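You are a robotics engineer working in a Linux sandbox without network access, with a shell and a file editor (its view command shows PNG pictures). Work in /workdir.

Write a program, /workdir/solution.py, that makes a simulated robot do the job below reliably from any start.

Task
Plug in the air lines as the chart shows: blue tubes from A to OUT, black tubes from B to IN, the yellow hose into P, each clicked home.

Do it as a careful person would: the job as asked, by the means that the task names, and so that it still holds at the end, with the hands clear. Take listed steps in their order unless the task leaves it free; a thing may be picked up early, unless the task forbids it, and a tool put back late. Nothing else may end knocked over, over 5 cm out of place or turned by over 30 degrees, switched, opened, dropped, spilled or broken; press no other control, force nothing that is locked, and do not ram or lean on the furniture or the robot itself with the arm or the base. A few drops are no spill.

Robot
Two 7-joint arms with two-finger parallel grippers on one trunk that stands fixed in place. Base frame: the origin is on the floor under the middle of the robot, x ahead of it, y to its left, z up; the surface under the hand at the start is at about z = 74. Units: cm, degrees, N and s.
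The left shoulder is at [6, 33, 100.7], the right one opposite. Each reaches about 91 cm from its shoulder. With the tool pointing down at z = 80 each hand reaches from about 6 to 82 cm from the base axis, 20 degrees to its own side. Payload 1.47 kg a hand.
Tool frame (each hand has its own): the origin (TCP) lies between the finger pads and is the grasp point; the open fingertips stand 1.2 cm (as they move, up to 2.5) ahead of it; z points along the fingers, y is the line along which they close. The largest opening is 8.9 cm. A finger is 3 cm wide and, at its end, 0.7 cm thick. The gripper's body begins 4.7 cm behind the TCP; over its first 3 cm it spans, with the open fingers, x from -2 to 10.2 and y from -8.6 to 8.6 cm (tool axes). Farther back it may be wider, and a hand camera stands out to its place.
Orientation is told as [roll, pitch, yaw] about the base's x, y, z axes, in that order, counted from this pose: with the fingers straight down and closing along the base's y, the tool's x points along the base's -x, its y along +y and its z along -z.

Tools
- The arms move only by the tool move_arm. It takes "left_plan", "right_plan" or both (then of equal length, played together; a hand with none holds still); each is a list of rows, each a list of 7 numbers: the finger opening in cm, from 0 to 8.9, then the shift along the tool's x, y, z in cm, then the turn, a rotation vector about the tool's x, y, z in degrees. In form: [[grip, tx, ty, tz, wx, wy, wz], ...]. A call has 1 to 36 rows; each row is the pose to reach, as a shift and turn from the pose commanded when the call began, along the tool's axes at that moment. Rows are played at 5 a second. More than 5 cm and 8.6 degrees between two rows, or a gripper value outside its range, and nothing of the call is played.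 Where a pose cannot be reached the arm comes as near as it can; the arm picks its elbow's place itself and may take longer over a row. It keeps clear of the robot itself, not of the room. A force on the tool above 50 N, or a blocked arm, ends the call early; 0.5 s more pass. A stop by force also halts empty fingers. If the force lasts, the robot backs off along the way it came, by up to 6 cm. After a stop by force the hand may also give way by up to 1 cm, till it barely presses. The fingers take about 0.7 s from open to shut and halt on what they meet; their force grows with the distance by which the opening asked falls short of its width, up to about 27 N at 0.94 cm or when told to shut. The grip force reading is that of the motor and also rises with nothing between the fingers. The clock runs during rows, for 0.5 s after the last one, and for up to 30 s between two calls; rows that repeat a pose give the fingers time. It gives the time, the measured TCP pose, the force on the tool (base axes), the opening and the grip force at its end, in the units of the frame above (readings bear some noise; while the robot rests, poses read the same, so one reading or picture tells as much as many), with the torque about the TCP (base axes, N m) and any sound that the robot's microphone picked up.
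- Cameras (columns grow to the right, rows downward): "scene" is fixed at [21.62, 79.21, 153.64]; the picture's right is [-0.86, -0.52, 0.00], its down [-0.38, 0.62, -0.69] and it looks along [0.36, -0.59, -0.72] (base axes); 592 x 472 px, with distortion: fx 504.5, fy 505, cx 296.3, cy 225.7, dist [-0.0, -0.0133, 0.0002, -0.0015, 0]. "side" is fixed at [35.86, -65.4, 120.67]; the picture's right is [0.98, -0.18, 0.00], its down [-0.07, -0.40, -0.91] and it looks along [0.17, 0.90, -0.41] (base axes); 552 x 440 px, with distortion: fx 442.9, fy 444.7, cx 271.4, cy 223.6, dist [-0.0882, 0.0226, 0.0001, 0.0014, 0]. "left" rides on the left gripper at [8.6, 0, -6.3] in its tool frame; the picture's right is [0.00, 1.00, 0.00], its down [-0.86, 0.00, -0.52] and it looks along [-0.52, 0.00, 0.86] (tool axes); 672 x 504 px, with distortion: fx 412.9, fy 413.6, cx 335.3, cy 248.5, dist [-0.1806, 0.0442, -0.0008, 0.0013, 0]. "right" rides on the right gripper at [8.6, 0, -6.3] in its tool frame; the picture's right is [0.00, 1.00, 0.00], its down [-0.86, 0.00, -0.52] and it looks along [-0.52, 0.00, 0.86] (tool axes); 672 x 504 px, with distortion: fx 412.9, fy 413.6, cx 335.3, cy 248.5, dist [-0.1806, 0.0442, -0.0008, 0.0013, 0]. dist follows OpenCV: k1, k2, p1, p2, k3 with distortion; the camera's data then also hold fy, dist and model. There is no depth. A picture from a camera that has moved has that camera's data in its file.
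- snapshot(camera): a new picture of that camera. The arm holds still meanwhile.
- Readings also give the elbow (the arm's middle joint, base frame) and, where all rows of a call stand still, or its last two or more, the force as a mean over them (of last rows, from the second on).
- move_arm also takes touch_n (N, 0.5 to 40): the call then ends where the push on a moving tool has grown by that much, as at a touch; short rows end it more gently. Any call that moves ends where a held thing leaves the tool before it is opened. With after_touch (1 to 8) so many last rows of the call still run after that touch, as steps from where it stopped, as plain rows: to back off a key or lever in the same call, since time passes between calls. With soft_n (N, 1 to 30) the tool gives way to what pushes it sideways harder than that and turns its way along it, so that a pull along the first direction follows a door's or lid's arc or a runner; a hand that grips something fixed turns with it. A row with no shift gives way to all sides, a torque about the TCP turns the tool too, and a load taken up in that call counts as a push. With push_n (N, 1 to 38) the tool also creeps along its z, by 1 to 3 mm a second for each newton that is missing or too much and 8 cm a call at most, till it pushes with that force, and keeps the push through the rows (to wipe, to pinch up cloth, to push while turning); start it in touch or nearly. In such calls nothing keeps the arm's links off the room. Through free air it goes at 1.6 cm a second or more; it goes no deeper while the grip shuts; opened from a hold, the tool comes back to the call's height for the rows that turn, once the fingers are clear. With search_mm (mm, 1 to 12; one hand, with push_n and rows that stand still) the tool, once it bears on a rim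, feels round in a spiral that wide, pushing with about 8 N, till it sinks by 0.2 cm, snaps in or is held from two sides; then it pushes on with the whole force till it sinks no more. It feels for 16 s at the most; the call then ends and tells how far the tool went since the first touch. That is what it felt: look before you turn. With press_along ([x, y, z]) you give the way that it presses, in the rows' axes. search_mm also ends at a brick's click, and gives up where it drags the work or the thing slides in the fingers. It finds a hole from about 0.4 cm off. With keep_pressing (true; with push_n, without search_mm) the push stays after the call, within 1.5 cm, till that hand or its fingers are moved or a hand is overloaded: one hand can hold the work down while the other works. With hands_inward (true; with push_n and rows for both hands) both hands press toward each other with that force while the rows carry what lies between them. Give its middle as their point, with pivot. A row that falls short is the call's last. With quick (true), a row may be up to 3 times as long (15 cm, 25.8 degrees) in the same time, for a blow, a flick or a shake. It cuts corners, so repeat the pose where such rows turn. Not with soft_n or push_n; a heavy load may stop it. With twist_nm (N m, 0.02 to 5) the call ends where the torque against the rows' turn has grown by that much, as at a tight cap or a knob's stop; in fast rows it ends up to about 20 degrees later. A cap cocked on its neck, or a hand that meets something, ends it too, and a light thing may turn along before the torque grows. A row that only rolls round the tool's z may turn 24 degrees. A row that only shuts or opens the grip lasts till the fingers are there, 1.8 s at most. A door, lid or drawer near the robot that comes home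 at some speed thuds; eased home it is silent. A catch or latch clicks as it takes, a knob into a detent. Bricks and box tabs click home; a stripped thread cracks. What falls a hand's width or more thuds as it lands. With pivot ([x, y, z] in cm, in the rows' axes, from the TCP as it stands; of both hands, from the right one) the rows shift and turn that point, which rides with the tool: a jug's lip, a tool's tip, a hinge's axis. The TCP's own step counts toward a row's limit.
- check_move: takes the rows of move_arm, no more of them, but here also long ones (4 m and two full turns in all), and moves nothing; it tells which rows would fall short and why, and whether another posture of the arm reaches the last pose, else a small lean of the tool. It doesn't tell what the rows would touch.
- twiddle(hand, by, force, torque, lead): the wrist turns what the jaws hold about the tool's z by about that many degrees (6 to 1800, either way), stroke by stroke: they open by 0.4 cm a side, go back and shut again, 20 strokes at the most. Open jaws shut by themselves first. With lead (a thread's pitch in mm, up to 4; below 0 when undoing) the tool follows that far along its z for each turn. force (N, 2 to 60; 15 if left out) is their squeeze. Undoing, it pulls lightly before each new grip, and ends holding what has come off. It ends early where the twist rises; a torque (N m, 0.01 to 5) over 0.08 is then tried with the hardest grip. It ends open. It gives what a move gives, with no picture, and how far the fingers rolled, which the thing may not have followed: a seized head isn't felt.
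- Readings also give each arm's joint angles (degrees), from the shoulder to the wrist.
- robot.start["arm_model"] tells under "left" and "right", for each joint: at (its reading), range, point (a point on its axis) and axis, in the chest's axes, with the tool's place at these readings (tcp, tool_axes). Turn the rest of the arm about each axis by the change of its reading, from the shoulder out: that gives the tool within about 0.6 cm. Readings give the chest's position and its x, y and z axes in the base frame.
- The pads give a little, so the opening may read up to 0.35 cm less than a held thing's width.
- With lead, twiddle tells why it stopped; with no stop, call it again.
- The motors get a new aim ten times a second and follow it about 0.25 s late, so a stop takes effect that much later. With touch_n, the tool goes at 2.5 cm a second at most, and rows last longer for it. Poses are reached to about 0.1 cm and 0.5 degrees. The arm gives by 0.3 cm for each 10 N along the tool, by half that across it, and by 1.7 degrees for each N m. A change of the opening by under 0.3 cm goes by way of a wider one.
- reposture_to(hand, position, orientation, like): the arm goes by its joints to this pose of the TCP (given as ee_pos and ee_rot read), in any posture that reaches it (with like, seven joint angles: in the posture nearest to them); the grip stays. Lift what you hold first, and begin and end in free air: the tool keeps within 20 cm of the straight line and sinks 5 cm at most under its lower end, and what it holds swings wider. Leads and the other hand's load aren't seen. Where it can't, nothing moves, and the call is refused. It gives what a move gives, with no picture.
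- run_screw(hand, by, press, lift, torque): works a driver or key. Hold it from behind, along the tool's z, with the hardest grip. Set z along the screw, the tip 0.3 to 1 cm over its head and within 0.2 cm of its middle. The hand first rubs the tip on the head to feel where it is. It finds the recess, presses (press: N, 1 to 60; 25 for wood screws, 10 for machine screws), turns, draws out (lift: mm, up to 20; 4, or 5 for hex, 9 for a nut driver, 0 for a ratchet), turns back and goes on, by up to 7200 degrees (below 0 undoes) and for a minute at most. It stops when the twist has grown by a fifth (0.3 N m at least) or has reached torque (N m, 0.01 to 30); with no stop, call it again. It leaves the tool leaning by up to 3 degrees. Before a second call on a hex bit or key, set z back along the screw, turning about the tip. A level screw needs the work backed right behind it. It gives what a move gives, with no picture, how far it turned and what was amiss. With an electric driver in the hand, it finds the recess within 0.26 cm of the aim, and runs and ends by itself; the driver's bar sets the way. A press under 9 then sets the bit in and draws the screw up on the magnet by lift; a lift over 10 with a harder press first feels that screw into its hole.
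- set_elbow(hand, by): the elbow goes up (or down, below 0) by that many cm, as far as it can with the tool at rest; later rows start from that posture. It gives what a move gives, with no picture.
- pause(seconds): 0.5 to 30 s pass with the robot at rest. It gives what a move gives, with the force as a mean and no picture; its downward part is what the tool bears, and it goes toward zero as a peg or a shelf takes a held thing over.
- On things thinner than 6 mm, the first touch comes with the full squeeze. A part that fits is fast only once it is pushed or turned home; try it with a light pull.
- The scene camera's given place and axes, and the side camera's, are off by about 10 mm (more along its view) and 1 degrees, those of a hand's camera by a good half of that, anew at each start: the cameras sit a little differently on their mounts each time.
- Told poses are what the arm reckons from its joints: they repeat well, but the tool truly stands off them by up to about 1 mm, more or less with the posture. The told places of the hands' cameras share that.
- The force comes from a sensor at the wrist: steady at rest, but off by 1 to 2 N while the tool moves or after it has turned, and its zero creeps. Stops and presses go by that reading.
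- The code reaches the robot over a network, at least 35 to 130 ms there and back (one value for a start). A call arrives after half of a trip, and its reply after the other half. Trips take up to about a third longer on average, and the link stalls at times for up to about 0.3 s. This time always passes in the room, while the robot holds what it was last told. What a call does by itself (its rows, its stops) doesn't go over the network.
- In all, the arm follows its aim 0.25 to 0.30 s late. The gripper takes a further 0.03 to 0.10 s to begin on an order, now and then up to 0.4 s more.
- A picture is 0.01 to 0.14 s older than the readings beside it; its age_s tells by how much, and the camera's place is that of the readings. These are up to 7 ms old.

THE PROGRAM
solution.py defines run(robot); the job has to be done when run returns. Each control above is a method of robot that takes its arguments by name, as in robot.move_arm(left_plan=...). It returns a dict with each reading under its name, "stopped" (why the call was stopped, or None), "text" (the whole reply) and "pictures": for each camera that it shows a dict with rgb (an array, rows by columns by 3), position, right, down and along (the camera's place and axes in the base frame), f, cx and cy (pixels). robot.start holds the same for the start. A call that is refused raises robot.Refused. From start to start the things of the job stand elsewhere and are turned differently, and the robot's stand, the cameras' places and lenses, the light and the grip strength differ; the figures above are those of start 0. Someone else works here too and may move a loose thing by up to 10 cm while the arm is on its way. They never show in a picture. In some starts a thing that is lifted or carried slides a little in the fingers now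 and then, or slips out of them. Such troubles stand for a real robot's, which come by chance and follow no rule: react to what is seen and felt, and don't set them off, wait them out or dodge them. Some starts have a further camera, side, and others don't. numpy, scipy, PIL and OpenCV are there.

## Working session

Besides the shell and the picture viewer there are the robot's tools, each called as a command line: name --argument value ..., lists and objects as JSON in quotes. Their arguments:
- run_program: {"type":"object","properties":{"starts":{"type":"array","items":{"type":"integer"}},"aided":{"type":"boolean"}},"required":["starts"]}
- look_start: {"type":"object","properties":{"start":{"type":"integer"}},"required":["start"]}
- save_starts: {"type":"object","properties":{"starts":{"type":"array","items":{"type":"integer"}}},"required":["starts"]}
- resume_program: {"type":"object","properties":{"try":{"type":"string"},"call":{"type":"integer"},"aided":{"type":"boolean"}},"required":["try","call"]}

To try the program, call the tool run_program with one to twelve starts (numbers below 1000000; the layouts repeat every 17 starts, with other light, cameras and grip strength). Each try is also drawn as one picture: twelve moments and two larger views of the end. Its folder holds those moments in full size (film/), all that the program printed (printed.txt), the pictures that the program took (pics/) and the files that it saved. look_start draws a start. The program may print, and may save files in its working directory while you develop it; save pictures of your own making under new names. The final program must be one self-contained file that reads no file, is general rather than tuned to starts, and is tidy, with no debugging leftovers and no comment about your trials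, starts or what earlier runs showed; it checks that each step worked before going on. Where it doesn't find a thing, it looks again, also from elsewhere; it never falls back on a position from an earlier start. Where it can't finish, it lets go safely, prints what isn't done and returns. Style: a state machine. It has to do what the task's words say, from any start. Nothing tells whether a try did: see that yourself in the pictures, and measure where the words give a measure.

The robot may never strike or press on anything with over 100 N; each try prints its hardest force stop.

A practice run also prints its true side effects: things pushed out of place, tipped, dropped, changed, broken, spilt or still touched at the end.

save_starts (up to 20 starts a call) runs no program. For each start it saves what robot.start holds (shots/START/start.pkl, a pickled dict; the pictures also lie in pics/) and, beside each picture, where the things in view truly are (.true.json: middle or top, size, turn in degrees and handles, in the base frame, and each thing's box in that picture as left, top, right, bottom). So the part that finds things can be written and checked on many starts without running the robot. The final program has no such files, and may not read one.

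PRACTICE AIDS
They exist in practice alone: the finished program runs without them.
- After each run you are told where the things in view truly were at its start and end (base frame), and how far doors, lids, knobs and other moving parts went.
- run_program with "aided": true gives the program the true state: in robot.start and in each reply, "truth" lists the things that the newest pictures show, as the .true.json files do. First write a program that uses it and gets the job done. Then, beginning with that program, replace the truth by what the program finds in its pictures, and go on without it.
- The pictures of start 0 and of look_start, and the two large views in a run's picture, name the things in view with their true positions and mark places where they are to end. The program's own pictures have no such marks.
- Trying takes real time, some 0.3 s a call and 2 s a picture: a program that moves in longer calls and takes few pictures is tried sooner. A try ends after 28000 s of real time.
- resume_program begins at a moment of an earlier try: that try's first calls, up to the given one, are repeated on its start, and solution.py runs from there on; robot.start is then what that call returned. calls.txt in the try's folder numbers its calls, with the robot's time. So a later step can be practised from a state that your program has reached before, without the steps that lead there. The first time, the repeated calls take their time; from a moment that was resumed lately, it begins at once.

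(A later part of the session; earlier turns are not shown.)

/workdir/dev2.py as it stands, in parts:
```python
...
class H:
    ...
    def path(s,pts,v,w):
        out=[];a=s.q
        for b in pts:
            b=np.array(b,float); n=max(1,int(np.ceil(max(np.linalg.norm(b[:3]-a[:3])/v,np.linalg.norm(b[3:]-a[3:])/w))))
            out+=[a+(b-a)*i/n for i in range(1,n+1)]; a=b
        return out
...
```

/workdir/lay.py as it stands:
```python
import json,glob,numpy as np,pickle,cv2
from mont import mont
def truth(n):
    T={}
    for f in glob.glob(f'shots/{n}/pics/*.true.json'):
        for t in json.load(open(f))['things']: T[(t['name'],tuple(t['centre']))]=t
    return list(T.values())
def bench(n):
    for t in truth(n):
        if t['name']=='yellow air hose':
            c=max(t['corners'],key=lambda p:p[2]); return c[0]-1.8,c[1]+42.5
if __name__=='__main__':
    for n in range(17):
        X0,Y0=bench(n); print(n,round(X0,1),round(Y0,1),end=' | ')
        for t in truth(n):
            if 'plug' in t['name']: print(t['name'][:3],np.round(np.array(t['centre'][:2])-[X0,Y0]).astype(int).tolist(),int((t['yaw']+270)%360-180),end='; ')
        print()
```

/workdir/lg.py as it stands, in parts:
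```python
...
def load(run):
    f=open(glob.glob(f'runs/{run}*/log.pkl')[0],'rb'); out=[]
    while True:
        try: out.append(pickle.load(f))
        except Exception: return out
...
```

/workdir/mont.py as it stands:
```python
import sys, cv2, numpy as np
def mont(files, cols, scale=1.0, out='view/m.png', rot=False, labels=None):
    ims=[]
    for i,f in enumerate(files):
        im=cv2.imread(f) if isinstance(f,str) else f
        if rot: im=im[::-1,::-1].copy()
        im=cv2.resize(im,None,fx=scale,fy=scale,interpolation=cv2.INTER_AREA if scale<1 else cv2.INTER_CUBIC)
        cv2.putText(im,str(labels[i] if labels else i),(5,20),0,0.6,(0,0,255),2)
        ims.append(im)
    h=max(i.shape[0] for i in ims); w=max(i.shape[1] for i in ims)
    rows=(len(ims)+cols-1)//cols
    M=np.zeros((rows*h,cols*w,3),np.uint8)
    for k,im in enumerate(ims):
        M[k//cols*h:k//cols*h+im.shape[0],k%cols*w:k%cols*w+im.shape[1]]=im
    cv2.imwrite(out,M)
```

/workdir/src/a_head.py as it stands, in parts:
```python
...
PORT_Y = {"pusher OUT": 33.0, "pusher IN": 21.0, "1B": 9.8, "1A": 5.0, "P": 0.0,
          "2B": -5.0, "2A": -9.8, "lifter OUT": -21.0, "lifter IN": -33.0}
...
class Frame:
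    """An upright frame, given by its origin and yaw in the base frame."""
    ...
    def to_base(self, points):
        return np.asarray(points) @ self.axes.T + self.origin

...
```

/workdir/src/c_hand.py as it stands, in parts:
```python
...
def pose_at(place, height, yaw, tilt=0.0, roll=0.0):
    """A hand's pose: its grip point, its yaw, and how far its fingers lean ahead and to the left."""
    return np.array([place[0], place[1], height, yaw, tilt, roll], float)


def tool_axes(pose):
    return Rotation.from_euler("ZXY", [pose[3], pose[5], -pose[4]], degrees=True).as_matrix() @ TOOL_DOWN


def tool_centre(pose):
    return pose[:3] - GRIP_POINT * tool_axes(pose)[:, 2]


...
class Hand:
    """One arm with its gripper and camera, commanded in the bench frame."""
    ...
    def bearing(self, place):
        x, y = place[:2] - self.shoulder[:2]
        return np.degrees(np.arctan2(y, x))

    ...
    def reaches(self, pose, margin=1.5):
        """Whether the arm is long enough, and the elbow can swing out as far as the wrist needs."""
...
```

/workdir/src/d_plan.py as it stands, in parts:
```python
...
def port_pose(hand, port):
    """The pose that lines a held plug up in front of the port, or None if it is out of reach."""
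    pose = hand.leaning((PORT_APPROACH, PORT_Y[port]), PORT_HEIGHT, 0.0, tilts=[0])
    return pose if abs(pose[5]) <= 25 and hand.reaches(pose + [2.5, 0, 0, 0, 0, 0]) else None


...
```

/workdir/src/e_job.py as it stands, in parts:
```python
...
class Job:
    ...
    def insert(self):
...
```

View /workdir/runs/011_start10/film.png

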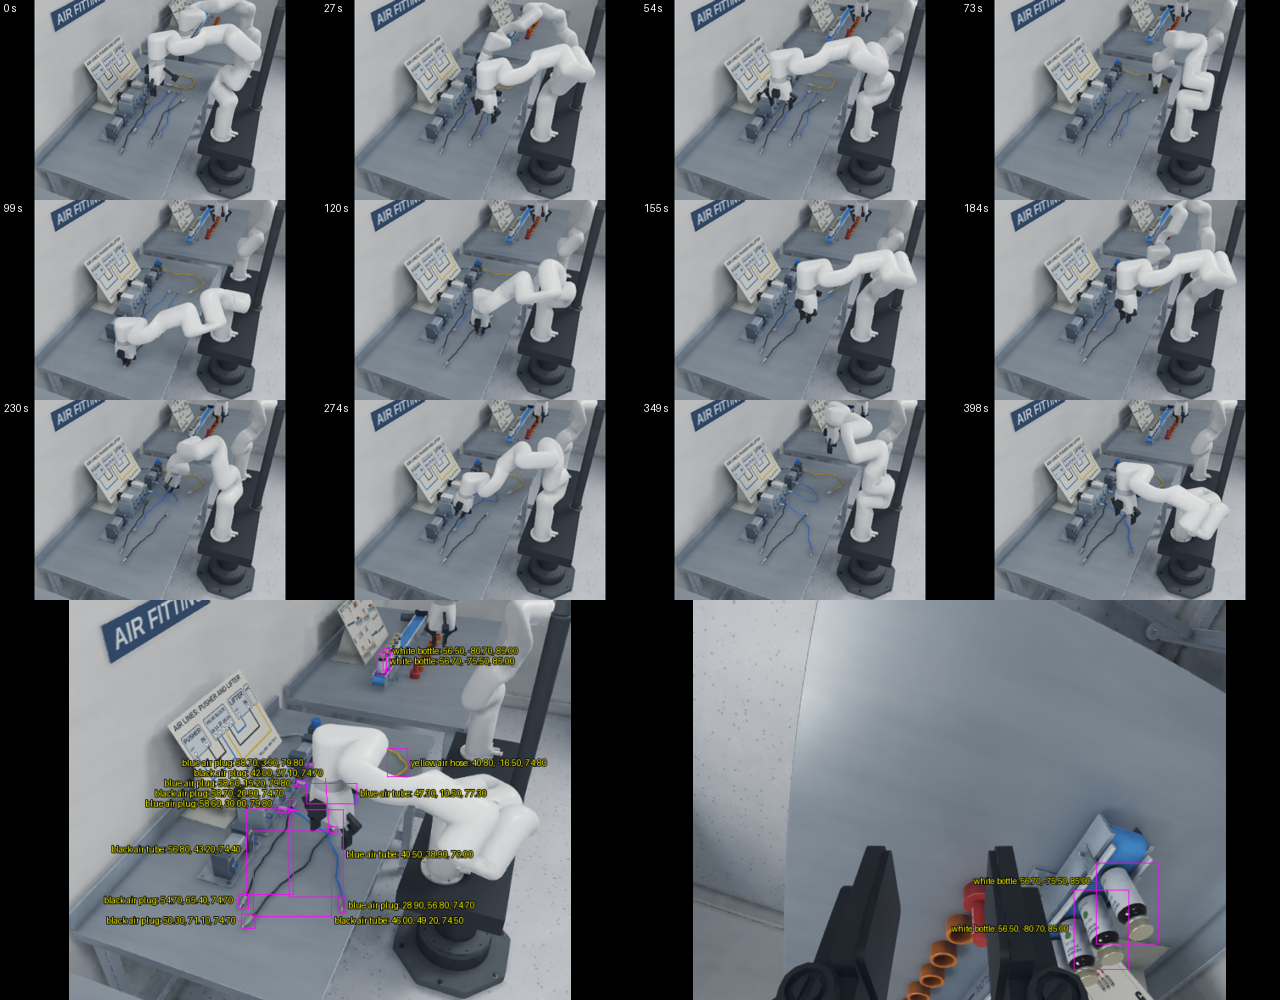

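```bash
cd /workdir && python3 sh.py 011_start0 -t | cut -c1-330 | head -150; grep -n "out of reach" -B3 runs/011_start0/dev.txt | cut -c1-300 | head -40
```

```text
== FIND_BENCH  # 0
== CALIBRATE  # 1
bench [64.99 14.99 74.04] -0.07 [array([ 0.57,  0.17, -0.79, -0.86, -0.4 ,  0.13]), array([ 0.24,  0.39,  0.11, -0.54, -0.32, -0.1 ])]
== SURVEY  # 19
  #21 snap left  blu(-22,-12,0.7|-79,90) blu(-31,32,0.7|101,90) bla(-4,-2,0.7|-84,90) bla(-13,41,0.7|104,90) blu(-22,-24,0.7|-99,90) blu(-15,20,0.7|81,90) bla(-11,-9,0.7|-101,90) bla(-6,35,0.7|87,90) yel(-5,-24,0.8|0,90)
  #23 snap left  
  #25 snap left  
seen [('black', [-4.1, -2.3], -82, 0.86), ('blue', [-22.4, -11.8], -80, 0.86), ('black', [-10.6, -9.4], -100, 0.84), ('blue', [-21.6, -24.1], -99, 0.83), ('black', [-5.6, 35.0], 87, 0.79), ('blue', [-14.9, 19.9], 81, 0.78), ('yellow', [-5.2, -24.4], 0, 0.72), ('blue', [-30.8, 32.1], 100, 0.7), ('black', [-13.1, 41.0], 104, 0.64)
== CHOOSE  # 25
grip left ('yellow', [-5.2, -24.4], 0, 0.72) 1.05 0 0 room 0.86 -> ('yellow', [-27.6, -30.0], 15, 0.72) depth 0.0
== PICK  # 25
  #27 snap left  
grip left ('yellow', [-5.3, -24.3], 0, 0.82) 1.05 0 0 room 0.75 -> ('yellow', [-27.6, -30.0], 15, 0.72) depth -0.08
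== PUT_DOWN  # 31
== SURVEY  # 35
  thud at 36
  #37 snap left  yel(-24,-25,0.8|58,90)
  #39 snap left  
  #41 snap left  
seen [('blue', [-21.6, -24.2], -99, 0.88), ('black', [-3.9, -2.4], -84, 0.87), ('blue', [-22.3, -11.8], -80, 0.84), ('black', [-10.6, -9.5], -102, 0.82), ('black', [-5.6, 34.9], 87, 0.79), ('yellow', [-24.2, -25.5], 58, 0.79), ('blue', [-14.7, 19.9], 80, 0.77), ('blue', [-30.8, 32.1], 100, 0.71), ('black', [-13.0, 41.2], 102, 0.
== CHOOSE  # 41
grip left ('black', [-5.6, 34.9], 87, 0.79) 1.05 0 -8 room 0.99 -> ('black', [-10.5, 51.0], 90, 0.79) depth -0.08
== PICK  # 41
  #43 snap left  
grip left ('black', [-5.7, 34.8], 87, 0.77) 1.05 0 -8 room 0.84 -> ('black', [-10.5, 51.0], 90, 0.79) depth 0.25
== PUT_DOWN  # 47
== SURVEY  # 51
  #53 snap left  bla(-9,7,0.7|-85,90) bla(-11,51,0.7|90,90)
  #55 snap left  
  #57 snap left  
seen [('black', [-4.0, -2.4], -82, 0.87), ('black', [-9.1, 6.6], -86, 0.87), ('blue', [-21.6, -24.2], -99, 0.86), ('blue', [-22.3, -11.8], -80, 0.82), ('blue', [-14.8, 19.9], 82, 0.79), ('yellow', [-24.3, -25.5], 58, 0.79), ('blue', [-30.8, 32.1], 100, 0.72), ('black', [-13.2, 41.0], 102, 0.71), ('black', [-10.5, 51.2], 90, 0.65
== CHOOSE  # 57
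grip left ('blue', [-14.8, 19.9], 82, 0.79) 1.05 0.0 0.0 room 1.05 -> 2A depth 0.25
== PICK  # 57
  #59 snap left  
grip left ('blue', [-15.1, 20.0], 82, 0.73) 1.05 0.0 0.0 room 0.78 -> 2A depth 0.03
== LAY_OUT  # 63
landing [-21.5 -40.1]
  #67 snap left  blu(-27,-41,0.8|-94,87) blu(-5,-10,9.9|0,90) yel(-24,-26,0.8|58,90)
== INSERT  # 67
== SURVEY  # 74
  #77 snap right  blu(-27,-41,0.7|-104,90) blu(-1,-10,5.8|1,89)
seen [('blue', [-27.0, -40.9], -104, 0.88)]
== CHOOSE  # 77
grip right ('blue', [-27.0, -40.9], -104, 0.88) 1.05 0.0 0.0 room 0.63 -> lifter OUT depth 0.03
== PICK  # 77
  #79 snap right  
grip right ('blue', [-27.0, -41.1], -104, 0.81) 1.05 0.0 0.0 room 0.59 -> lifter OUT depth -0.02
== CARRY  # 83
  #85 snap right  blu(-5,-21,10.0|0,90) blu(-1,-10,5.8|0,90)
== INSERT  # 85
== SURVEY  # 92
  #95 snap left  blu(-1,-21,5.8|1,89)
  #97 snap left  
  #99 snap left  
seen [('black', [-3.9, -2.4], -84, 0.9), ('black', [-9.1, 6.6], -86, 0.85), ('blue', [-22.3, -11.8], -80, 0.82), ('yellow', [-24.2, -25.6], 58, 0.77), ('blue', [-30.8, 32.1], 100, 0.71), ('black', [-13.3, 41.2], 105, 0.69), ('black', [-10.5, 51.2], 90, 0.67)]
== CHOOSE  # 99
grip left ('blue', [-30.8, 32.1], 100, 0.71) 1.05 0.0 0.0 room 0.99 -> 1A depth -0.02
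== PICK  # 99
  #101 snap left  
grip left ('blue', [-30.7, 32.2], 99, 0.57) 1.05 0.0 0.0 room 0.98 -> 1A depth 0.02
== LAY_OUT  # 105
landing [-21.5  35.3]
  #109 snap left  blu(-22,37,0.7|82,90) blu(-4,5,10.1|-1,93)
== INSERT  # 109
== SURVEY  # 116
  #118 snap left  blu(-22,37,0.7|86,90) blu(-1,5,5.8|0,90)
seen [('black', [-13.2, 41.0], 102, 0.82), ('blue', [-22.1, 36.9], 86, 0.74), ('black', [-10.5, 51.1], 90, 0.68)]
== CHOOSE  # 118
grip left ('blue', [-22.1, 36.9], 86, 0.74) 1.05 0.0 0.0 room 1.05 -> pusher OUT depth 0.02
== PICK  # 118
  #120 snap left  
grip left ('blue', [-22.1, 37.0], 86, 0.8) 1.05 0.0 0.0 room 1.05 -> pusher OUT depth -0.01
== CARRY  # 124
  #126 snap left  blu(-4,33,10.0|0,90)
== INSERT  # 126
== SURVEY  # 133
  #135 snap left  blu(-1,33,5.8|0,90)
  #137 snap left  
  #139 snap left  
seen [('black', [-4.0, -2.4], -84, 0.9), ('black', [-9.1, 6.5], -86, 0.89), ('yellow', [-24.3, -25.6], 57, 0.74), ('black', [-13.3, 41.0], 105, 0.67), ('black', [-10.6, 51.1], 90, 0.64)]
== CHOOSE  # 139
grip left ('black', [-10.6, 51.1], 90, 0.64) 1.05 0.0 0.0 room 1.05 -> 2B depth -0.01
== PICK  # 139
  #141 snap left  
grip left ('black', [-10.6, 51.1], 88, 0.78) 1.05 0.0 0.0 room 1.0 -> 2B depth -0.03
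== LAY_OUT  # 145
landing [-18.8 -36.7]
  #149 snap left  bla(-25,-36,0.9|-81,83) bla(-5,-5,9.8|0,90)
== INSERT  # 149
== SURVEY  # 156
  #159 snap right  blu(-1,-21,5.8|1,90) bla(-28,-36,0.9|-99,83) bla(-1,-5,5.8|1,89)
seen [('black', [-28.3, -35.6], -114, 0.38)]
== CHOOSE  # 159
== SURVEY  # 159
  #162 snap left  
  #164 snap left  
  #166 snap left  
  #168 snap left  
  #170 snap left  
  #172 snap left  
seen [('black', [-3.9, -2.4], -86, 0.88), ('black', [-12.9, 41.0], 102, 0.62), ('black', [-27.5, -35.7], -100, 0.62)]
== CHOOSE  # 172
grip left ('black', [-27.5, -35.7], -100, 0.62) 1.05 0 0 room 0.06 -> ('black', [-21.5, -35.7], -100, 0.62) depth -0.03
== PICK  # 172
  #174 snap left  
grip left ('black', [-27.5, -35.9], -100, 0.34) 1.05 0 0 room 0.11 -> ('black', [-21.5, -35.7], -100, 0.62) depth 0.79
== PUT_DOWN  # 178
== SURVEY  # 182
  #186 snap right  bla(-21,-36,0.7|-92,90)
seen [('black', [-21.3, -35.6], -92, 0.73)]
== CHOOSE  # 186
grip right ('black', [-21.3, -35.6], -92, 0.73) 1.05 0.0 0.0 room 1.0 -> lifter IN depth 0.79
== PICK  # 186
  #188 snap right  
grip right ('black', [-21.3, -35.5], -92, 0.66) 1.05 0.0 0.0 room 0.99 -> lifter IN depth -0.0
== CARRY  # 192
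  #194 snap right  bla(-4,-33,10.0|-1,90) yel(-24,-25,0.8|59,90)
== INSERT  # 194
== SURVEY  # 201
  #204 snap left  bla(-1,-33,5.8|0,90)
  #206 snap left  
  #208 snap left  
seen [('black', [-3.8, -2.4], -84, 0.88), ('yellow', [-24.2, -25.6], 58, 0.77), ('black', [-13.1, 41.0], 104, 0.62)]
== CHOOSE  # 208
grip left ('black', [-13.1, 41.0], 104, 0.62) 1.05 0.0 0.0 room 1.02 -> 1B depth -0.0
== PICK  # 208
  #210 snap left  
grip left ('black', [-13.0, 41.3], 102, 0.69) 1.05 0.0 0.0 room 0.9 -> 1B depth -0.01
== LAY_OUT  # 214
landing [-28.7  34.5]
  #218 snap left  blu(-1,5,5.8|-1,90) bla(-29,36,0.7|94,90) bla(-5,10,10.0|0,91)
== INSERT  # 218
== SURVEY  # 225
  #227 snap left  bla(-29,37,0.7|99,90) bla(-1,10,5.8|0,90)
seen [('black', [-29.2, 36.5], 98, 0.7)]
== CHOOSE  # 227
grip left ('black', [-29.2, 36.5], 98, 0.7) 1.05 0.0 0.0 room 1.01 -> pusher IN depth -0.01
== PICK  # 227
  #229 snap left  
grip left ('black', [-29.3, 36.4], 100, 0.73) 1.05 0.0 0.0 room 0.93 -> pusher IN depth -0.0
== CARRY  # 233
  #235 snap left  bla(-4,21,9.9|1,89)
== INSERT  # 235
== SURVEY  # 242
  #244 snap left  bla(-1,21,5.8|0,90)
  #246 snap left  
  #248 snap left  
seen [('yellow', [-24.4, -25.6], 60, 0.74)]
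== CHOOSE  # 248
355-  #255 t=528.2 real=870 r n=3 [40.03, -11.16, 76.52] [-0.2, 0.1, 58.7] F [0.02, 0.1, 0.43] w 1.63 26.8 q [134, -47, -104, 137, -65, 52, -161]  
356-grip right ('yellow', [-24.4, -25.4], 58, 0.79) 1.05 0.0 0.0 room 0.87 -> P depth -0.14
357-== CARRY ['1A', '1B', '2A', '2B', 'lifter IN', 'lifter OUT', 'pusher IN', 'pusher OUT']
358:  #256 t=532.3 real=880 r n=22 [56.9, 11.47, 86.2] [13.4, -0.1, 6.6] F [0.2, -1.7, -0.3] w 1.67 27.1 q [175, -79, -92, 73, -72, 80, -119]  {'right hand out of reach, approached as far as the arm can': 'row 18 (row 18: joint 1 at its end (1 is at the shoulder); short by 0.4 cm and 1.0 degrees)'}
359:!! Setback('the right arm did not get there (out of reach)')
360-== RECOVER ['1A', '1B', '2A', '2B', 'lifter IN', 'lifter OUT', 'pusher IN', 'pusher OUT']
361:  #257 t=534.1 real=886 r n=8 [51.99, 11.68, 81.93] [6.8, -0.2, 6.6] F [0.9, -1.6, -0.5] w 1.67 27.0 q [175, -82, -92, 82, -79, 83, -110]  {'right hand out of reach, approached as far as the arm can': 'row 6 (row 6: joint 1 at its end (1 is at the shoulder); short by 0.7 cm and 1.0 degrees)'}
362:!! Setback('the right arm did not get there (out of reach)')
363-== RECOVER ['1A', '1B', '2A', '2B', 'lifter IN', 'lifter OUT', 'pusher IN', 'pusher OUT']
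364:  #258 t=535.1 real=888 r n=4 [52.07, 11.58, 81.89] [6.7, -0.1, 6.3] F [0.5, -1.5, -0.5] w 1.67 27.0 q [175, -83, -91, 82, -81, 84, -109]  {'right hand out of reach, approached as far as the arm can': 'row 2 (row 2: joint 1 at its end (1 is at the shoulder); short by 1.3 cm and 2.0 degrees)'}
365:!! Setback('the right arm did not get there (out of reach)')
366-== RECOVER ['1A', '1B', '2A', '2B', 'lifter IN', 'lifter OUT', 'pusher IN', 'pusher OUT']
367:  #259 t=536.0 real=892 r n=4 [51.98, 11.52, 81.66] [6.2, -0.4, 6.2] F [0.5, -1.4, -1.0] w 1.67 27.2 q [175, -84, -89, 82, -83, 86, -109]  {'right hand out of reach, approached as far as the arm can': 'row 2 (row 2: joint 1 at its end (1 is at the shoulder); short by 1.2 cm and 2.0 degrees)'}
368:!! Setback('the right arm did not get there (out of reach)')
369-== RECOVER ['1A', '1B', '2A', '2B', 'lifter IN', 'lifter OUT', 'pusher IN', 'pusher OUT']
370:  #260 t=537.0 real=894 r n=3 [52.04, 11.49, 81.51] [6.2, -0.4, 6.2] F [0.7, -1.5, -0.7] w 1.67 26.7 q [175, -84, -89, 82, -83, 86, -109]  {'right hand out of reach, approached as far as the arm can': 'row 2 (row 2: joint 1 at its end (1 is at the shoulder); short by 1.8 cm and 3.0 degrees)'}
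371:!! Setback('the right arm did not get there (out of reach)')
372-== RECOVER ['1A', '1B', '2A', '2B', 'lifter IN', 'lifter OUT', 'pusher IN', 'pusher OUT']
373:  #261 t=538.0 real=895 r n=3 [52.05, 11.47, 81.4] [6.2, -0.4, 6.1] F [0.8, -1.3, -0.7] w 1.67 26.8 q [175, -84, -89, 82, -83, 85, -109]  {'right hand out of reach, approached as far as the arm can': 'row 2 (row 2: joint 1 at its end (1 is at the shoulder); short by 1.8 cm and 3.0 degrees)'}
374:!! Setback('the right arm did not get there (out of reach)')
375-== RECOVER ['1A', '1B', '2A', '2B', 'lifter IN', 'lifter OUT', 'pusher IN', 'pusher OUT']
376:  #262 t=539.0 real=897 r n=3 [51.98, 11.38, 81.33] [6.0, 0.0, 6.3] F [0.7, -1.3, -0.4] w 1.67 26.7 q [175, -84, -90, 82, -82, 85, -109]  {'right hand out of reach, approached as far as the arm can': 'row 2 (row 2: joint 1 at its end (1 is at the shoulder); short by 1.7 cm and 3.0 degrees)'}
377:!! Setback('the right arm did not get there (out of reach)')
378-== RECOVER ['1A', '1B', '2A', '2B', 'lifter IN', 'lifter OUT', 'pusher IN', 'pusher OUT']
379:  #263 t=539.9 real=899 r n=3 [52.02, 11.33, 81.2] [5.8, -0.2, 5.9] F [0.7, -0.9, -0.2] w 1.67 26.8 q [175, -82, -92, 82, -81, 84, -109]  {'right hand out of reach, approached as far as the arm can': 'row 2 (row 2: joint 1 at its end (1 is at the shoulder); short by 1.7 cm and 3.0 degrees)'}
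380:!! Setback('the right arm did not get there (out of reach)')
381-== RECOVER ['1A', '1B', '2A', '2B', 'lifter IN', 'lifter OUT', 'pusher IN', 'pusher OUT']
382:  #264 t=540.9 real=901 r n=3 [51.98, 11.32, 81.13] [5.8, -0.2, 5.9] F [1.0, -1.5, -0.7] w 1.67 27.1 q [175, -84, -90, 82, -82, 85, -108]  {'right hand out of reach, approached as far as the arm can': 'row 2 (row 2: joint 1 at its end (1 is at the shoulder); short by 1.6 cm and 3.0 degrees)'}
383:!! Setback('the right arm did not get there (out of reach)')
384-== RECOVER ['1A', '1B', '2A', '2B', 'lifter IN', 'lifter OUT', 'pusher IN', 'pusher OUT']
385:  #265 t=541.9 real=904 r n=3 [52.0, 11.28, 81.07] [5.8, -0.1, 5.9] F [0.5, -1.2, -0.3] w 1.67 27.0 q [175, -85, -89, 82, -84, 86, -108]  {'right hand out of reach, approached as far as the arm can': 'row 2 (row 2: joint 1 at its end (1 is at the shoulder); short by 1.6 cm and 3.0 degrees)'}
386:!! Setback('the right arm did not get there (out of reach)')
387-== RECOVER ['1A', '1B', '2A', '2B', 'lifter IN', 'lifter OUT', 'pusher IN', 'pusher OUT']
388:  #266 t=542.8 real=906 r n=3 [52.02, 11.25, 80.92] [5.2, -0.5, 5.6] F [0.7, -1.5, -0.5] w 1.67 26.6 q [175, -85, -89, 82, -84, 86, -108]  {'right hand out of reach, approached as far as the arm can': 'row 2 (row 2: joint 1 at its end (1 is at the shoulder); short by 1.5 cm and 3.0 degrees)'}
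389:!! Setback('the right arm did not get there (out of reach)')
390-== RECOVER ['1A', '1B', '2A', '2B', 'lifter IN', 'lifter OUT', 'pusher IN', 'pusher OUT']
391:  #267 t=543.9 real=909 r n=3 [51.98, 11.17, 80.78] [5.3, -0.4, 5.6] F [0.6, -1.6, -0.4] w 1.67 26.9 q [175, -84, -91, 82, -83, 85, -108]  {'right hand out of reach, approached as far as the arm can': 'row 2 (row 2: joint 1 at its end (1 is at the shoulder); short by 1.5 cm and 2.0 degrees)'}
392:!! Setback('the right arm did not get there (out of reach)')
393-== RECOVER ['1A', '1B', '2A', '2B', 'lifter IN', 'lifter OUT', 'pusher IN', 'pusher OUT']
394:  #268 t=544.9 real=911 r n=3 [52.02, 11.13, 80.7] [5.0, -0.1, 5.9] F [0.5, -1.5, -0.4] w 1.67 27.1 q [175, -84, -91, 82, -82, 85, -109]  {'right hand out of reach, approached as far as the arm can': 'row 2 (row 2: joint 1 at its end (1 is at the shoulder); short by 1.4 cm and 3.0 degrees)'}
```

```bash
cd /workdir && python3 -c "
import pickle,numpy as np
s=pickle.load(open('shots/0/start.pkl','rb'))
print(s.keys())
for h in ('left','right'):
    m=s['arm_model'][h]
    print(h,{k:v for k,v in m.items() if k!='joints'})
    for j in m.get('joints',[]): print(j)
print({k:v for k,v in s['arm_model'].items() if k not in('left','right')})
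"; grep -h "check" runs/*/dev.txt runs/*/printed.txt | cut -c1-400 | head -20; tail -5 runs/011_start0/calls.txt | cut -c1-400
```

```text
dict_keys(['stopped', 'text', 'time_s', 'left_ee_pos', 'left_ee_rot', 'left_force', 'left_ft_torque', 'left_gripper_width', 'left_finger_force', 'left_joint angles', 'left_elbow', 'right_ee_pos', 'right_ee_rot', 'right_force', 'right_ft_torque', 'right_gripper_width', 'right_finger_force', 'right_joint angles', 'right_elbow', 'chest position', 'chest axes', 'pictures', 'arm_model'])
left {'at': [84.99, -48.31, -40.83, 112.53, -30.56, 105.41, -133.78], 'range': [[-175.0, 175.0], [-116.0, 118.0], [-175.0, 175.0], [-3.0, 181.0], [-175.0, 175.0], [-95.0, 178.0], [-175.0, 175.0]], 'point': [[6.0, 33.0, 0.0], [6.0, 33.0, 0.0], [4.09, 54.8, 19.49], [7.74, 52.46, 22.45], [32.19, 32.65, 38.04], [32.19, 32.65, 38.04], [37.48, 27.18, 28.35]], 'axis': [[0.0, 0.0, -1.0], [0.9962, 0.0874, 0.0], [0.0652, -0.7439, -0.6651], [0.7158, 0.4993, -0.4882], [-0.6672, 0.6954, -0.2671], [0.7212, 0.6928, 0.0021], [-0.0025, -0.0004, 1.0]], 'slides': [False, False, False, False, False, False, False], 'tcp': [37.51, 27.18, 13.37], 'tool_axes': [[-1.0, -0.0013, -0.0025], [-0.0013, 1.0, 0.0004], [0.0025, 0.0004, -1.0]]}
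right {'at': [40.45, -12.23, -1.9, 107.56, -0.4, 84.67, -141.33], 'range': [[-175.0, 175.0], [-116.0, 118.0], [-175.0, 175.0], [-3.0, 181.0], [-175.0, 175.0], [-95.0, 178.0], [-175.0, 175.0]], 'point': [[6.0, -33.0, 0.0], [6.0, -33.0, 0.0], [1.28, -37.03, 28.64], [5.29, -33.83, 29.75], [32.53, -12.14, 34.28], [32.53, -12.14, 34.28], [38.47, -7.39, 24.58]], 'axis': [[0.0, 0.0, 1.0], [-0.6488, 0.761, 0.0], [-0.1612, -0.1374, 0.9773], [-0.6237, 0.7816, 0.007], [0.7778, 0.6216, -0.093], [-0.6243, 0.7812, 0.0], [-0.0001, 0.0, -1.0]], 'slides': [False, False, False, False, False, False, False], 'tcp': [38.47, -7.39, 9.6], 'tool_axes': [[-1.0, 0.0007, 0.0001], [0.0007, 1.0, 0.0], [-0.0001, 0.0, -1.0]]}
{}
272 548.8 s move_arm
273 549.7 s move_arm
274 550.7 s move_arm
275 551.6 s move_arm
276 552.6 s move_arm
```

```bash
cd /workdir && cat > kin.py <<'EOF'
import pickle,numpy as np
from scipy.spatial.transform import Rotation as R
from scipy.optimize import least_squares
S=pickle.load(open('shots/0/start.pkl','rb'))
def fk(h,q):
    m=S['arm_model'][h]; Rm=np.eye(3); t=np.zeros(3)
    for a,p,d in zip(np.array(m['axis']),np.array(m['point']),np.radians(np.array(q)-m['at'])):
        a=a/np.linalg.norm(a); K=np.array([[0,-a[2],a[1]],[a[2],0,-a[0]],[-a[1],a[0],0]]); r=np.eye(3)+np.sin(d)*K+(1-np.cos(d))*K@K
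        t=t+Rm@(p-r@p); Rm=Rm@r
    return Rm@m['tcp']+t+[0,0,100.71], Rm@np.array(m['tool_axes']).T
def ik(h,pos,axes,like,margin=5):
    rg=np.array(S['arm_model'][h]['range']); lo,hi=rg[:,0]+margin,rg[:,1]-margin; lo[3]=30
    q=np.clip(like,lo+1,hi-1)
    for w in (0.02,0.002):
        def f(q):
            p,A=fk(h,q); return np.r_[p-pos,R.from_matrix(axes.T@A).as_rotvec(degrees=True),w*(q-like)*[1,.3,1,.1,.5,.1,.3]]
        r=least_squares(f,q,bounds=(lo,hi),max_nfev=60); q=r.x
    return q,np.linalg.norm(r.fun[:6])
if __name__=='__main__':
    import solution as s
    class Rb: start=S
    for X0,Y0 in ((55,25),(60,25),(60,20),(65,15),(65,5),(55,15)):
        for side,ports in (('left',['pusher OUT','pusher IN','1B','P','2A','lifter OUT','lifter IN']),('right',['P','lifter OUT','lifter IN'])):
            H=s.Hand(Rb,side); H.frame=s.Frame((X0,Y0,74))
            for port in ports:
                out=[]
                for roll in ((0,10,20,30,40) if (side=='right' or 'push' in port or port=='1B') else (0,-10,-20,-30,-40)):
                    pose=s.pose_at((-2,s.PORT_Y[port]),5.8,0,0,roll); b=H.bearing(pose)
                    like=np.array([-H.sign*b,0,0,110,0,80,H.sign*(0-b)-180])
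                    q,e=ik(side,H.frame.to_base(s.tool_centre(pose)),s.tool_axes(pose),like)
                    out.append(f"{'Y' if H.reaches(pose,3.5) else 'y' if H.reaches(pose) else 'n'} "+(' '.join(f'{q[i]:4.0f}' for i in (0,2,3,6)) if e<0.15 else f'   -- {e:5.1f}        '))
                pp=s.port_pose(H,port)
                print(X0,Y0,side[0],f'{port:10}',None if pp is None else int(pp[5]),'|'.join(out))
EOF
time python3 kin.py
```

```text
55 25 l pusher OUT 15 n  -89   76  108 -170|n  -77   57  114 -170|Y  -42   21  120 -170|Y  -20    1  122 -159|Y  -18    3  122 -145
55 25 l pusher IN  0 Y  -72   60  122 -170|Y  -43   32  125 -170|Y  -10    2  126 -163|Y   -7    3  125 -149|Y   -5    5  124 -138
55 25 l 1B         0 Y  -41   39  127 -170|Y    1    1  127 -166|Y    3    2  125 -152|Y    6    4  123 -141|Y    9    6  119 -132
55 25 l P          0 Y    8    1  126 -170|Y  -39   46  128 -170|Y  -60   63  128 -170|Y  -70   70  127 -170|Y  -77   74  125 -170
55 25 l 2A         0 Y   21   -0  120 -159|Y    4   14  124 -170|Y  -34   49  126 -170|Y  -51   63  128 -170|Y  -61   69  128 -170
55 25 l lifter OUT 0 Y   32   -0  108 -148|Y   29    0  114 -162|Y    7   21  118 -170|Y  -23   49  122 -170|Y  -39   62  125 -170
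55 25 l lifter IN  0 Y   41   -0   87 -139|Y   38    0   96 -149|Y   36    2  103 -163|Y   13   25  109 -170|Y  -11   49  114 -170
55 25 r P          15 n    --   2.3        |n   49    1   45 -134|Y   46    2   65 -143|Y   44    5   76 -156|Y   33   18   83 -170
55 25 r lifter OUT 0 Y   38    0   95 -142|Y   36    0  103 -153|Y   33    1  108 -169|Y    0   34  114 -170|Y  -21   54  118 -170
55 25 r lifter IN  0 Y   28    0  113 -152|Y   25   -0  118 -166|Y   -8   32  122 -170|Y  -34   55  125 -170|Y  -47   65  127 -170
60 25 l pusher OUT None n  -79   75   97 -170|n  -67   53  103 -170|Y  -38   21  108 -170|Y  -17    0  111 -162|Y  -15    2  111 -149
60 25 l pusher IN  0 Y  -60   52  110 -170|Y  -35   26  113 -170|Y   -8    1  115 -165|Y   -5    2  114 -152|Y   -3    3  113 -141
60 25 l 1B         0 Y  -30   30  116 -170|Y    1    1  116 -168|Y    4    1  114 -155|Y    7    3  111 -144|Y   10    4  108 -136
60 25 l P          0 Y    6    3  115 -170|Y  -28   36  116 -170|Y  -49   55  116 -170|Y  -61   65  115 -170|Y  -68   71  114 -170
60 25 l 2A         0 Y   19   -0  109 -161|Y    5   12  112 -170|Y  -25   40  115 -170|Y  -43   57  116 -170|Y  -54   65  117 -170
60 25 l lifter OUT 0 Y   29   -0   96 -151|Y   26    0  102 -163|Y    9   17  107 -170|Y  -17   42  111 -170|Y  -33   57  113 -170
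60 25 l lifter IN  0 Y   38   -0   73 -142|Y   35    1   83 -151|Y   33    2   91 -163|Y   15   21   97 -170|Y   -7   45  102 -170
60 25 r P          25 n    --   5.3        |n    --   2.2        |n   43    2   41 -142|y   41    4   60 -155|Y   36   10   68 -170
60 25 r lifter OUT 0 Y   35    0   82 -145|Y   33    0   91 -154|Y   30    1   97 -168|Y    4   29  103 -170|Y  -16   49  107 -170
60 25 r lifter IN  0 Y   26    0  101 -154|Y   23    0  106 -167|Y   -3   26  110 -170|Y  -27   48  114 -170|Y  -41   60  115 -170
60 20 l pusher OUT None n  -73   63  103 -170|Y  -55   42  108 -170|Y  -21    6  112 -170|Y  -13    1  113 -158|Y  -10    3  112 -145
60 20 l pusher IN  0 Y  -49   43  113 -170|Y  -17   12  115 -170|Y   -3    1  115 -160|Y    0    2  114 -148|Y    3    4  111 -139
60 20 l 1B         0 Y  -13   17  116 -170|Y    7    1  114 -163|Y   10    2  112 -151|Y   13    3  108 -142|Y   16    4  104 -135
60 20 l P          0 Y   14   -0  112 -166|Y  -12   24  115 -170|Y  -38   48  116 -170|Y  -52   61  117 -170|Y  -61   68  116 -170
60 20 l 2A         0 Y   24   -0  104 -156|Y   21    0  108 -169|Y  -10   30  112 -170|Y  -32   51  115 -170|Y  -45   62  116 -170
60 20 l lifter OUT 0 Y   33   -0   88 -147|Y   30    0   95 -158|Y   24    5  101 -170|Y   -4   34  106 -170|Y  -23   52  110 -170
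60 20 l lifter IN  0 y   41   -0   57 -139|Y   39    1   72 -146|Y   36    2   82 -157|Y   29    9   88 -170|Y    5   37   95 -170
60 20 r P          15 n    --   1.9        |n   43    1   45 -139|Y   40    2   64 -149|Y   38    4   74 -162|Y   22   24   82 -170
60 20 r lifter OUT 0 Y   32    0   91 -148|Y   29    0   98 -160|Y   18   10  103 -170|Y   -9   38  108 -170|Y  -27   54  111 -170
60 20 r lifter IN  0 Y   21    0  107 -159|Y   13    6  111 -170|Y  -19   36  114 -170|Y  -38   54  116 -170|Y  -50   64  117 -170
65 15 l pusher OUT 0 Y  -55   52   95 -170|Y  -36   29   99 -170|Y   -8    0  102 -169|Y   -5    1  102 -157|Y   -3    2  100 -147
65 15 l pusher IN  0 Y  -28   29  102 -170|Y   -1    1  103 -170|Y    3    1  102 -159|Y    6    2   99 -149|Y   10    3   96 -141
65 15 l 1B         0 Y    5    4  102 -170|Y   11    0   99 -160|Y   15    1   95 -151|Y   18    2   91 -143|Y   21    2   85 -138
65 15 l P          0 Y   18   -0   95 -162|Y    6   10   99 -170|Y  -18   34  102 -170|Y  -35   51  103 -170|Y  -46   62  104 -170
65 15 l 2A         0 Y   26   -0   83 -154|Y   23    0   90 -165|Y    7   16   95 -170|Y  -14   39   99 -170|Y  -29   54  101 -170
65 15 l lifter OUT 0 y   34   -0   59 -146|Y   31    1   71 -154|Y   28    2   80 -165|Y   13   20   86 -170|Y   -7   43   91 -170
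65 15 l lifter IN  -25 n    --   4.0        |n    --   1.2        |y   36    2   47 -150|Y   34    4   61 -163|Y   21   22   70 -170
65 15 r P          15 n    --   2.2        |n   37    1   39 -145|y   35    2   59 -154|Y   32    4   69 -167|Y   14   29   77 -170
65 15 r lifter OUT 0 Y   25    0   85 -155|Y   22    0   91 -165|Y    5   18   96 -170|Y  -16   40   99 -170|Y  -31   55  101 -170
65 15 r lifter IN  0 Y   15    0   98 -165|Y   -2   16  101 -170|Y  -25   39  103 -170|Y  -41   54  104 -170|Y  -51   64  103 -170
65 5 l pusher OUT 0 Y  -33   33  102 -170|Y   -7    6  103 -170|Y    1    1  102 -160|Y    4    1  100 -150|Y    7    2   97 -142
65 5 l pusher IN  0 Y    1    7  102 -170|Y   10    0  100 -161|Y   13    1   96 -152|Y   17    2   92 -144|Y   20    2   87 -139
65 5 l 1B         0 Y   18   -0   95 -162|Y   21    0   90 -152|Y   24    1   84 -145|Y   27    1   76 -140|Y   31    1   67 -138
65 5 l P          0 Y   26   -0   83 -154|Y   23    0   90 -164|Y    8   15   95 -170|Y  -14   39   98 -170|Y  -29   54  101 -170
65 5 l 2A         0 Y   34   -0   63 -146|Y   31    1   74 -155|Y   28    2   82 -166|Y   10   22   88 -170|Y   -9   44   93 -170
65 5 l lifter OUT -20 n    --   2.8        |n   37    6   30 -142|y   35    2   56 -153|Y   32    4   67 -166|Y   16   26   75 -170
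65 5 l lifter IN  None n    --  10.4        |n    --   7.4        |n    --   4.7        |n    --   2.3        |n    --   0.4        
65 5 r P          0 Y   34   -0   62 -146|Y   31    1   74 -155|Y   28    2   81 -166|Y   10   22   88 -170|Y   -9   44   92 -170
65 5 r lifter OUT 0 Y   17    0   96 -163|Y    3   12  100 -170|Y  -21   36  102 -170|Y  -37   52  104 -170|Y  -48   63  104 -170
65 5 r lifter IN  0 Y   -5   11  103 -170|Y  -30   36  103 -170|Y  -46   53  103 -170|Y  -57   64  101 -170|Y  -63   72   99 -170
55 15 l pusher OUT 0 Y  -76   62  120 -170|Y  -50   37  124 -170|Y  -12    1  126 -165|Y  -10    3  125 -150|Y   -7    5  124 -139
55 15 l pusher IN  0 Y  -46   43  127 -170|Y   -1    1  127 -168|Y    2    2  126 -153|Y    5    4  123 -142|Y    8    6  120 -133
55 15 l 1B         0 Y   10    0  126 -170|Y   13    1  124 -156|Y   16    2  120 -144|Y   19    4  115 -135|Y   22    5  110 -129
55 15 l P          0 Y   21   -0  120 -159|Y    5   13  124 -170|Y  -33   48  126 -170|Y  -51   63  128 -170|Y  -61   69  128 -170
55 15 l 2A         0 Y   31   -0  110 -149|Y   28    0  115 -163|Y    2   24  119 -170|Y  -26   51  123 -170|Y  -41   63  126 -170
55 15 l lifter OUT 0 Y   40   -0   91 -140|Y   37    0  100 -151|Y   34    1  106 -166|Y    7   30  111 -170|Y  -16   52  116 -170
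55 15 l lifter IN  0 y   47   -0   57 -133|Y   45    1   74 -140|Y   42    2   84 -151|Y   39    4   91 -167|Y   14   34   98 -170
55 15 r P          0 Y   46    0   69 -134|Y   43    1   82 -142|Y   40    2   91 -155|Y   34    8   97 -170|Y    6   39  103 -170
55 15 r lifter OUT 0 Y   30    0  111 -150|Y   27    0  116 -164|Y   -1   26  120 -170|Y  -29   52  124 -170|Y  -43   63  126 -170
55 15 r lifter IN  0 Y   18    0  122 -162|Y   -9   24  125 -170|Y  -42   54  127 -170|Y  -57   66  128 -170|Y  -66   70  128 -170
real	0m16.818s
user	0m15.746s
sys	0m0.128s
```

```bash
cd /workdir && python3 -c "
import cv2
from mont import mont
ns=[1,2,4,5,6,7,11,12,13,15,20,27]
mont([cv2.imread(f'shots/{n}/pics/000_scene.png') for n in ns],4,0.62,'view/a.png',labels=ns)
"; python3 lay.py; python3 - <<'EOF'
import sys; sys.path.insert(0,'/workdir')
import os; os.chdir('/workdir')
from lay import *
for n in range(34):
    o=[(t['name'],[round(v) for v in t['centre']]) for t in truth(n) if 'air' not in t['name']]
    print(n,o)
EOF
```

```text
0 65.0 15.0 | blu [-22, -12] -79; blu [-31, 32] 101; bla [-4, -2] -84; bla [-13, 41] 104; blu [-22, -24] -99; blu [-15, 20] 81; bla [-11, -10] -101; bla [-6, 35] 87; yel [-5, -24] 0; 
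1 55.0 25.0 | blu [-22, -17] -84; blu [-27, 27] 96; bla [-11, -7] -102; bla [-8, 37] 85; blu [-1, -10] -66; blu [-14, 33] 111; bla [-5, -15] -89; bla [-5, 29] 92; yel [-4, -27] -7; 
2 60.0 10.0 | blu [-25, -23] -83; blu [-30, 21] 97; bla [-3, -4] -84; bla [-8, 41] 96; blu [-15, -21] -94; blu [-12, 24] 86; bla [-6, -12] -85; bla [-10, 33] 95; yel [-4, -26] 2; 
3 60.0 25.0 | blu [-25, -15] -83; blu [-30, 30] 97; bla [-17, -3] -97; bla [-12, 42] 83; blu [-15, -22] -97; blu [-10, 22] 84; bla [-2, -8] -86; bla [-5, 37] 94; yel [-8, -24] -5; 
4 65.0 15.0 | blu [-20, -6] -84; blu [-23, 38] 89; bla [-26, -18] -94; bla [-17, 25] 68; blu [-14, -7] -99; blu [-3, 37] 73; bla [-16, -18] -118; bla [-19, 22] 129; yel [-6, -30] 0; 
5 60.0 10.0 | blu [-22, -22] -88; blu [-24, 23] 92; bla [-18, -9] -85; bla [-22, 36] 95; blu [-4, -15] -90; blu [-4, 30] 90; bla [-8, -12] -89; bla [-8, 33] 91; yel [-3, -29] 6; 
6 65.0 10.0 | blu [-26, -6] -99; blu [-16, 37] 77; bla [-25, -20] -99; bla [-18, 24] 86; blu [-1, -16] -85; blu [-15, 25] 123; bla [-8, -14] -85; bla [-7, 30] 87; yel [-3, -24] -1; 
7 60.0 10.0 | blu [-23, -3] -97; blu [-19, 41] 87; bla [-18, -16] -77; bla [-28, 27] 103; blu [-16, -24] -92; blu [-15, 21] 88; bla [-7, -12] -82; bla [-13, 33] 98; yel [-10, -26] 6; 
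8 60.0 20.0 | blu [-23, -16] -89; blu [-24, 29] 91; bla [-17, -19] -87; bla [-19, 26] 93; blu [-2, -6] -90; blu [-1, 39] 90; bla [-7, -21] -86; bla [-10, 24] 94; yel [-4, -30] 0; 
9 55.0 25.0 | blu [-20, -7] -83; blu [-25, 37] 97; bla [-16, -23] -90; bla [-16, 22] 90; blu [-4, -4] -81; blu [-6, 41] 90; bla [-6, -16] -94; bla [-3, 29] 85; yel [-8, -30] -3; 
10 60.0 25.0 | blu [-18, -23] -93; blu [-20, 22] 92; bla [-23, -14] -113; bla [-18, 29] 98; blu [-11, -21] -99; blu [-5, 23] 86; bla [-1, -4] -85; bla [-5, 40] 95; yel [-8, -28] 1; 
11 65.0 5.0 | blu [-24, -9] -88; blu [-25, 35] 92; bla [-21, -22] -92; bla [-19, 23] 88; blu [-1, -6] -81; blu [-9, 38] 100; bla [-5, -16] -88; bla [-6, 28] 90; yel [-6, -24] -5; 
12 55.0 15.0 | blu [-22, -24] -79; blu [-30, 20] 101; bla [-18, -8] -94; bla [-14, 37] 86; blu [-13, -17] -103; blu [-3, 26] 81; bla [-5, -9] -76; bla [-9, 36] 87; yel [-3, -29] -7; 
13 65.0 5.0 | blu [-26, -5] -102; blu [-17, 39] 78; bla [-25, -24] -100; bla [-17, 20] 80; blu [-12, -10] -90; blu [-12, 34] 90; bla [-6, -4] -96; bla [-2, 41] 84; yel [-5, -28] 7; 
14 60.0 10.0 | blu [-25, -9] -89; blu [-26, 36] 91; bla [-5, -9] -84; bla [-12, 35] 102; blu [-13, -15] -79; blu [-22, 29] 101; bla [-1, -24] -87; bla [-3, 21] 93; yel [-4, -29] -7; 
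15 60.0 15.0 | blu [-20, -4] -94; blu [-15, 41] 84; bla [-12, -23] -95; bla [-16, 21] 101; blu [-5, -7] -91; blu [-5, 37] 89; bla [-18, -20] -95; bla [-10, 24] 75; yel [-3, -31] -2; 
16 60.0 10.0 | blu [-22, -18] -89; blu [-23, 27] 91; bla [-20, -18] -98; bla [-17, 27] 89; blu [-17, -20] -95; blu [-13, 24] 85; bla [-1, -10] -81; bla [-8, 34] 99; yel [-7, -23] 3; 
0 []
1 []
2 []
3 []
4 []
5 []
6 []
7 []
8 []
9 []
10 []
11 []
12 []
13 []
14 []
15 []
16 []
17 []
18 []
19 []
20 []
21 []
22 []
23 []
24 []
25 []
26 []
27 []
28 []
29 []
30 []
31 []
32 []
33 []
```

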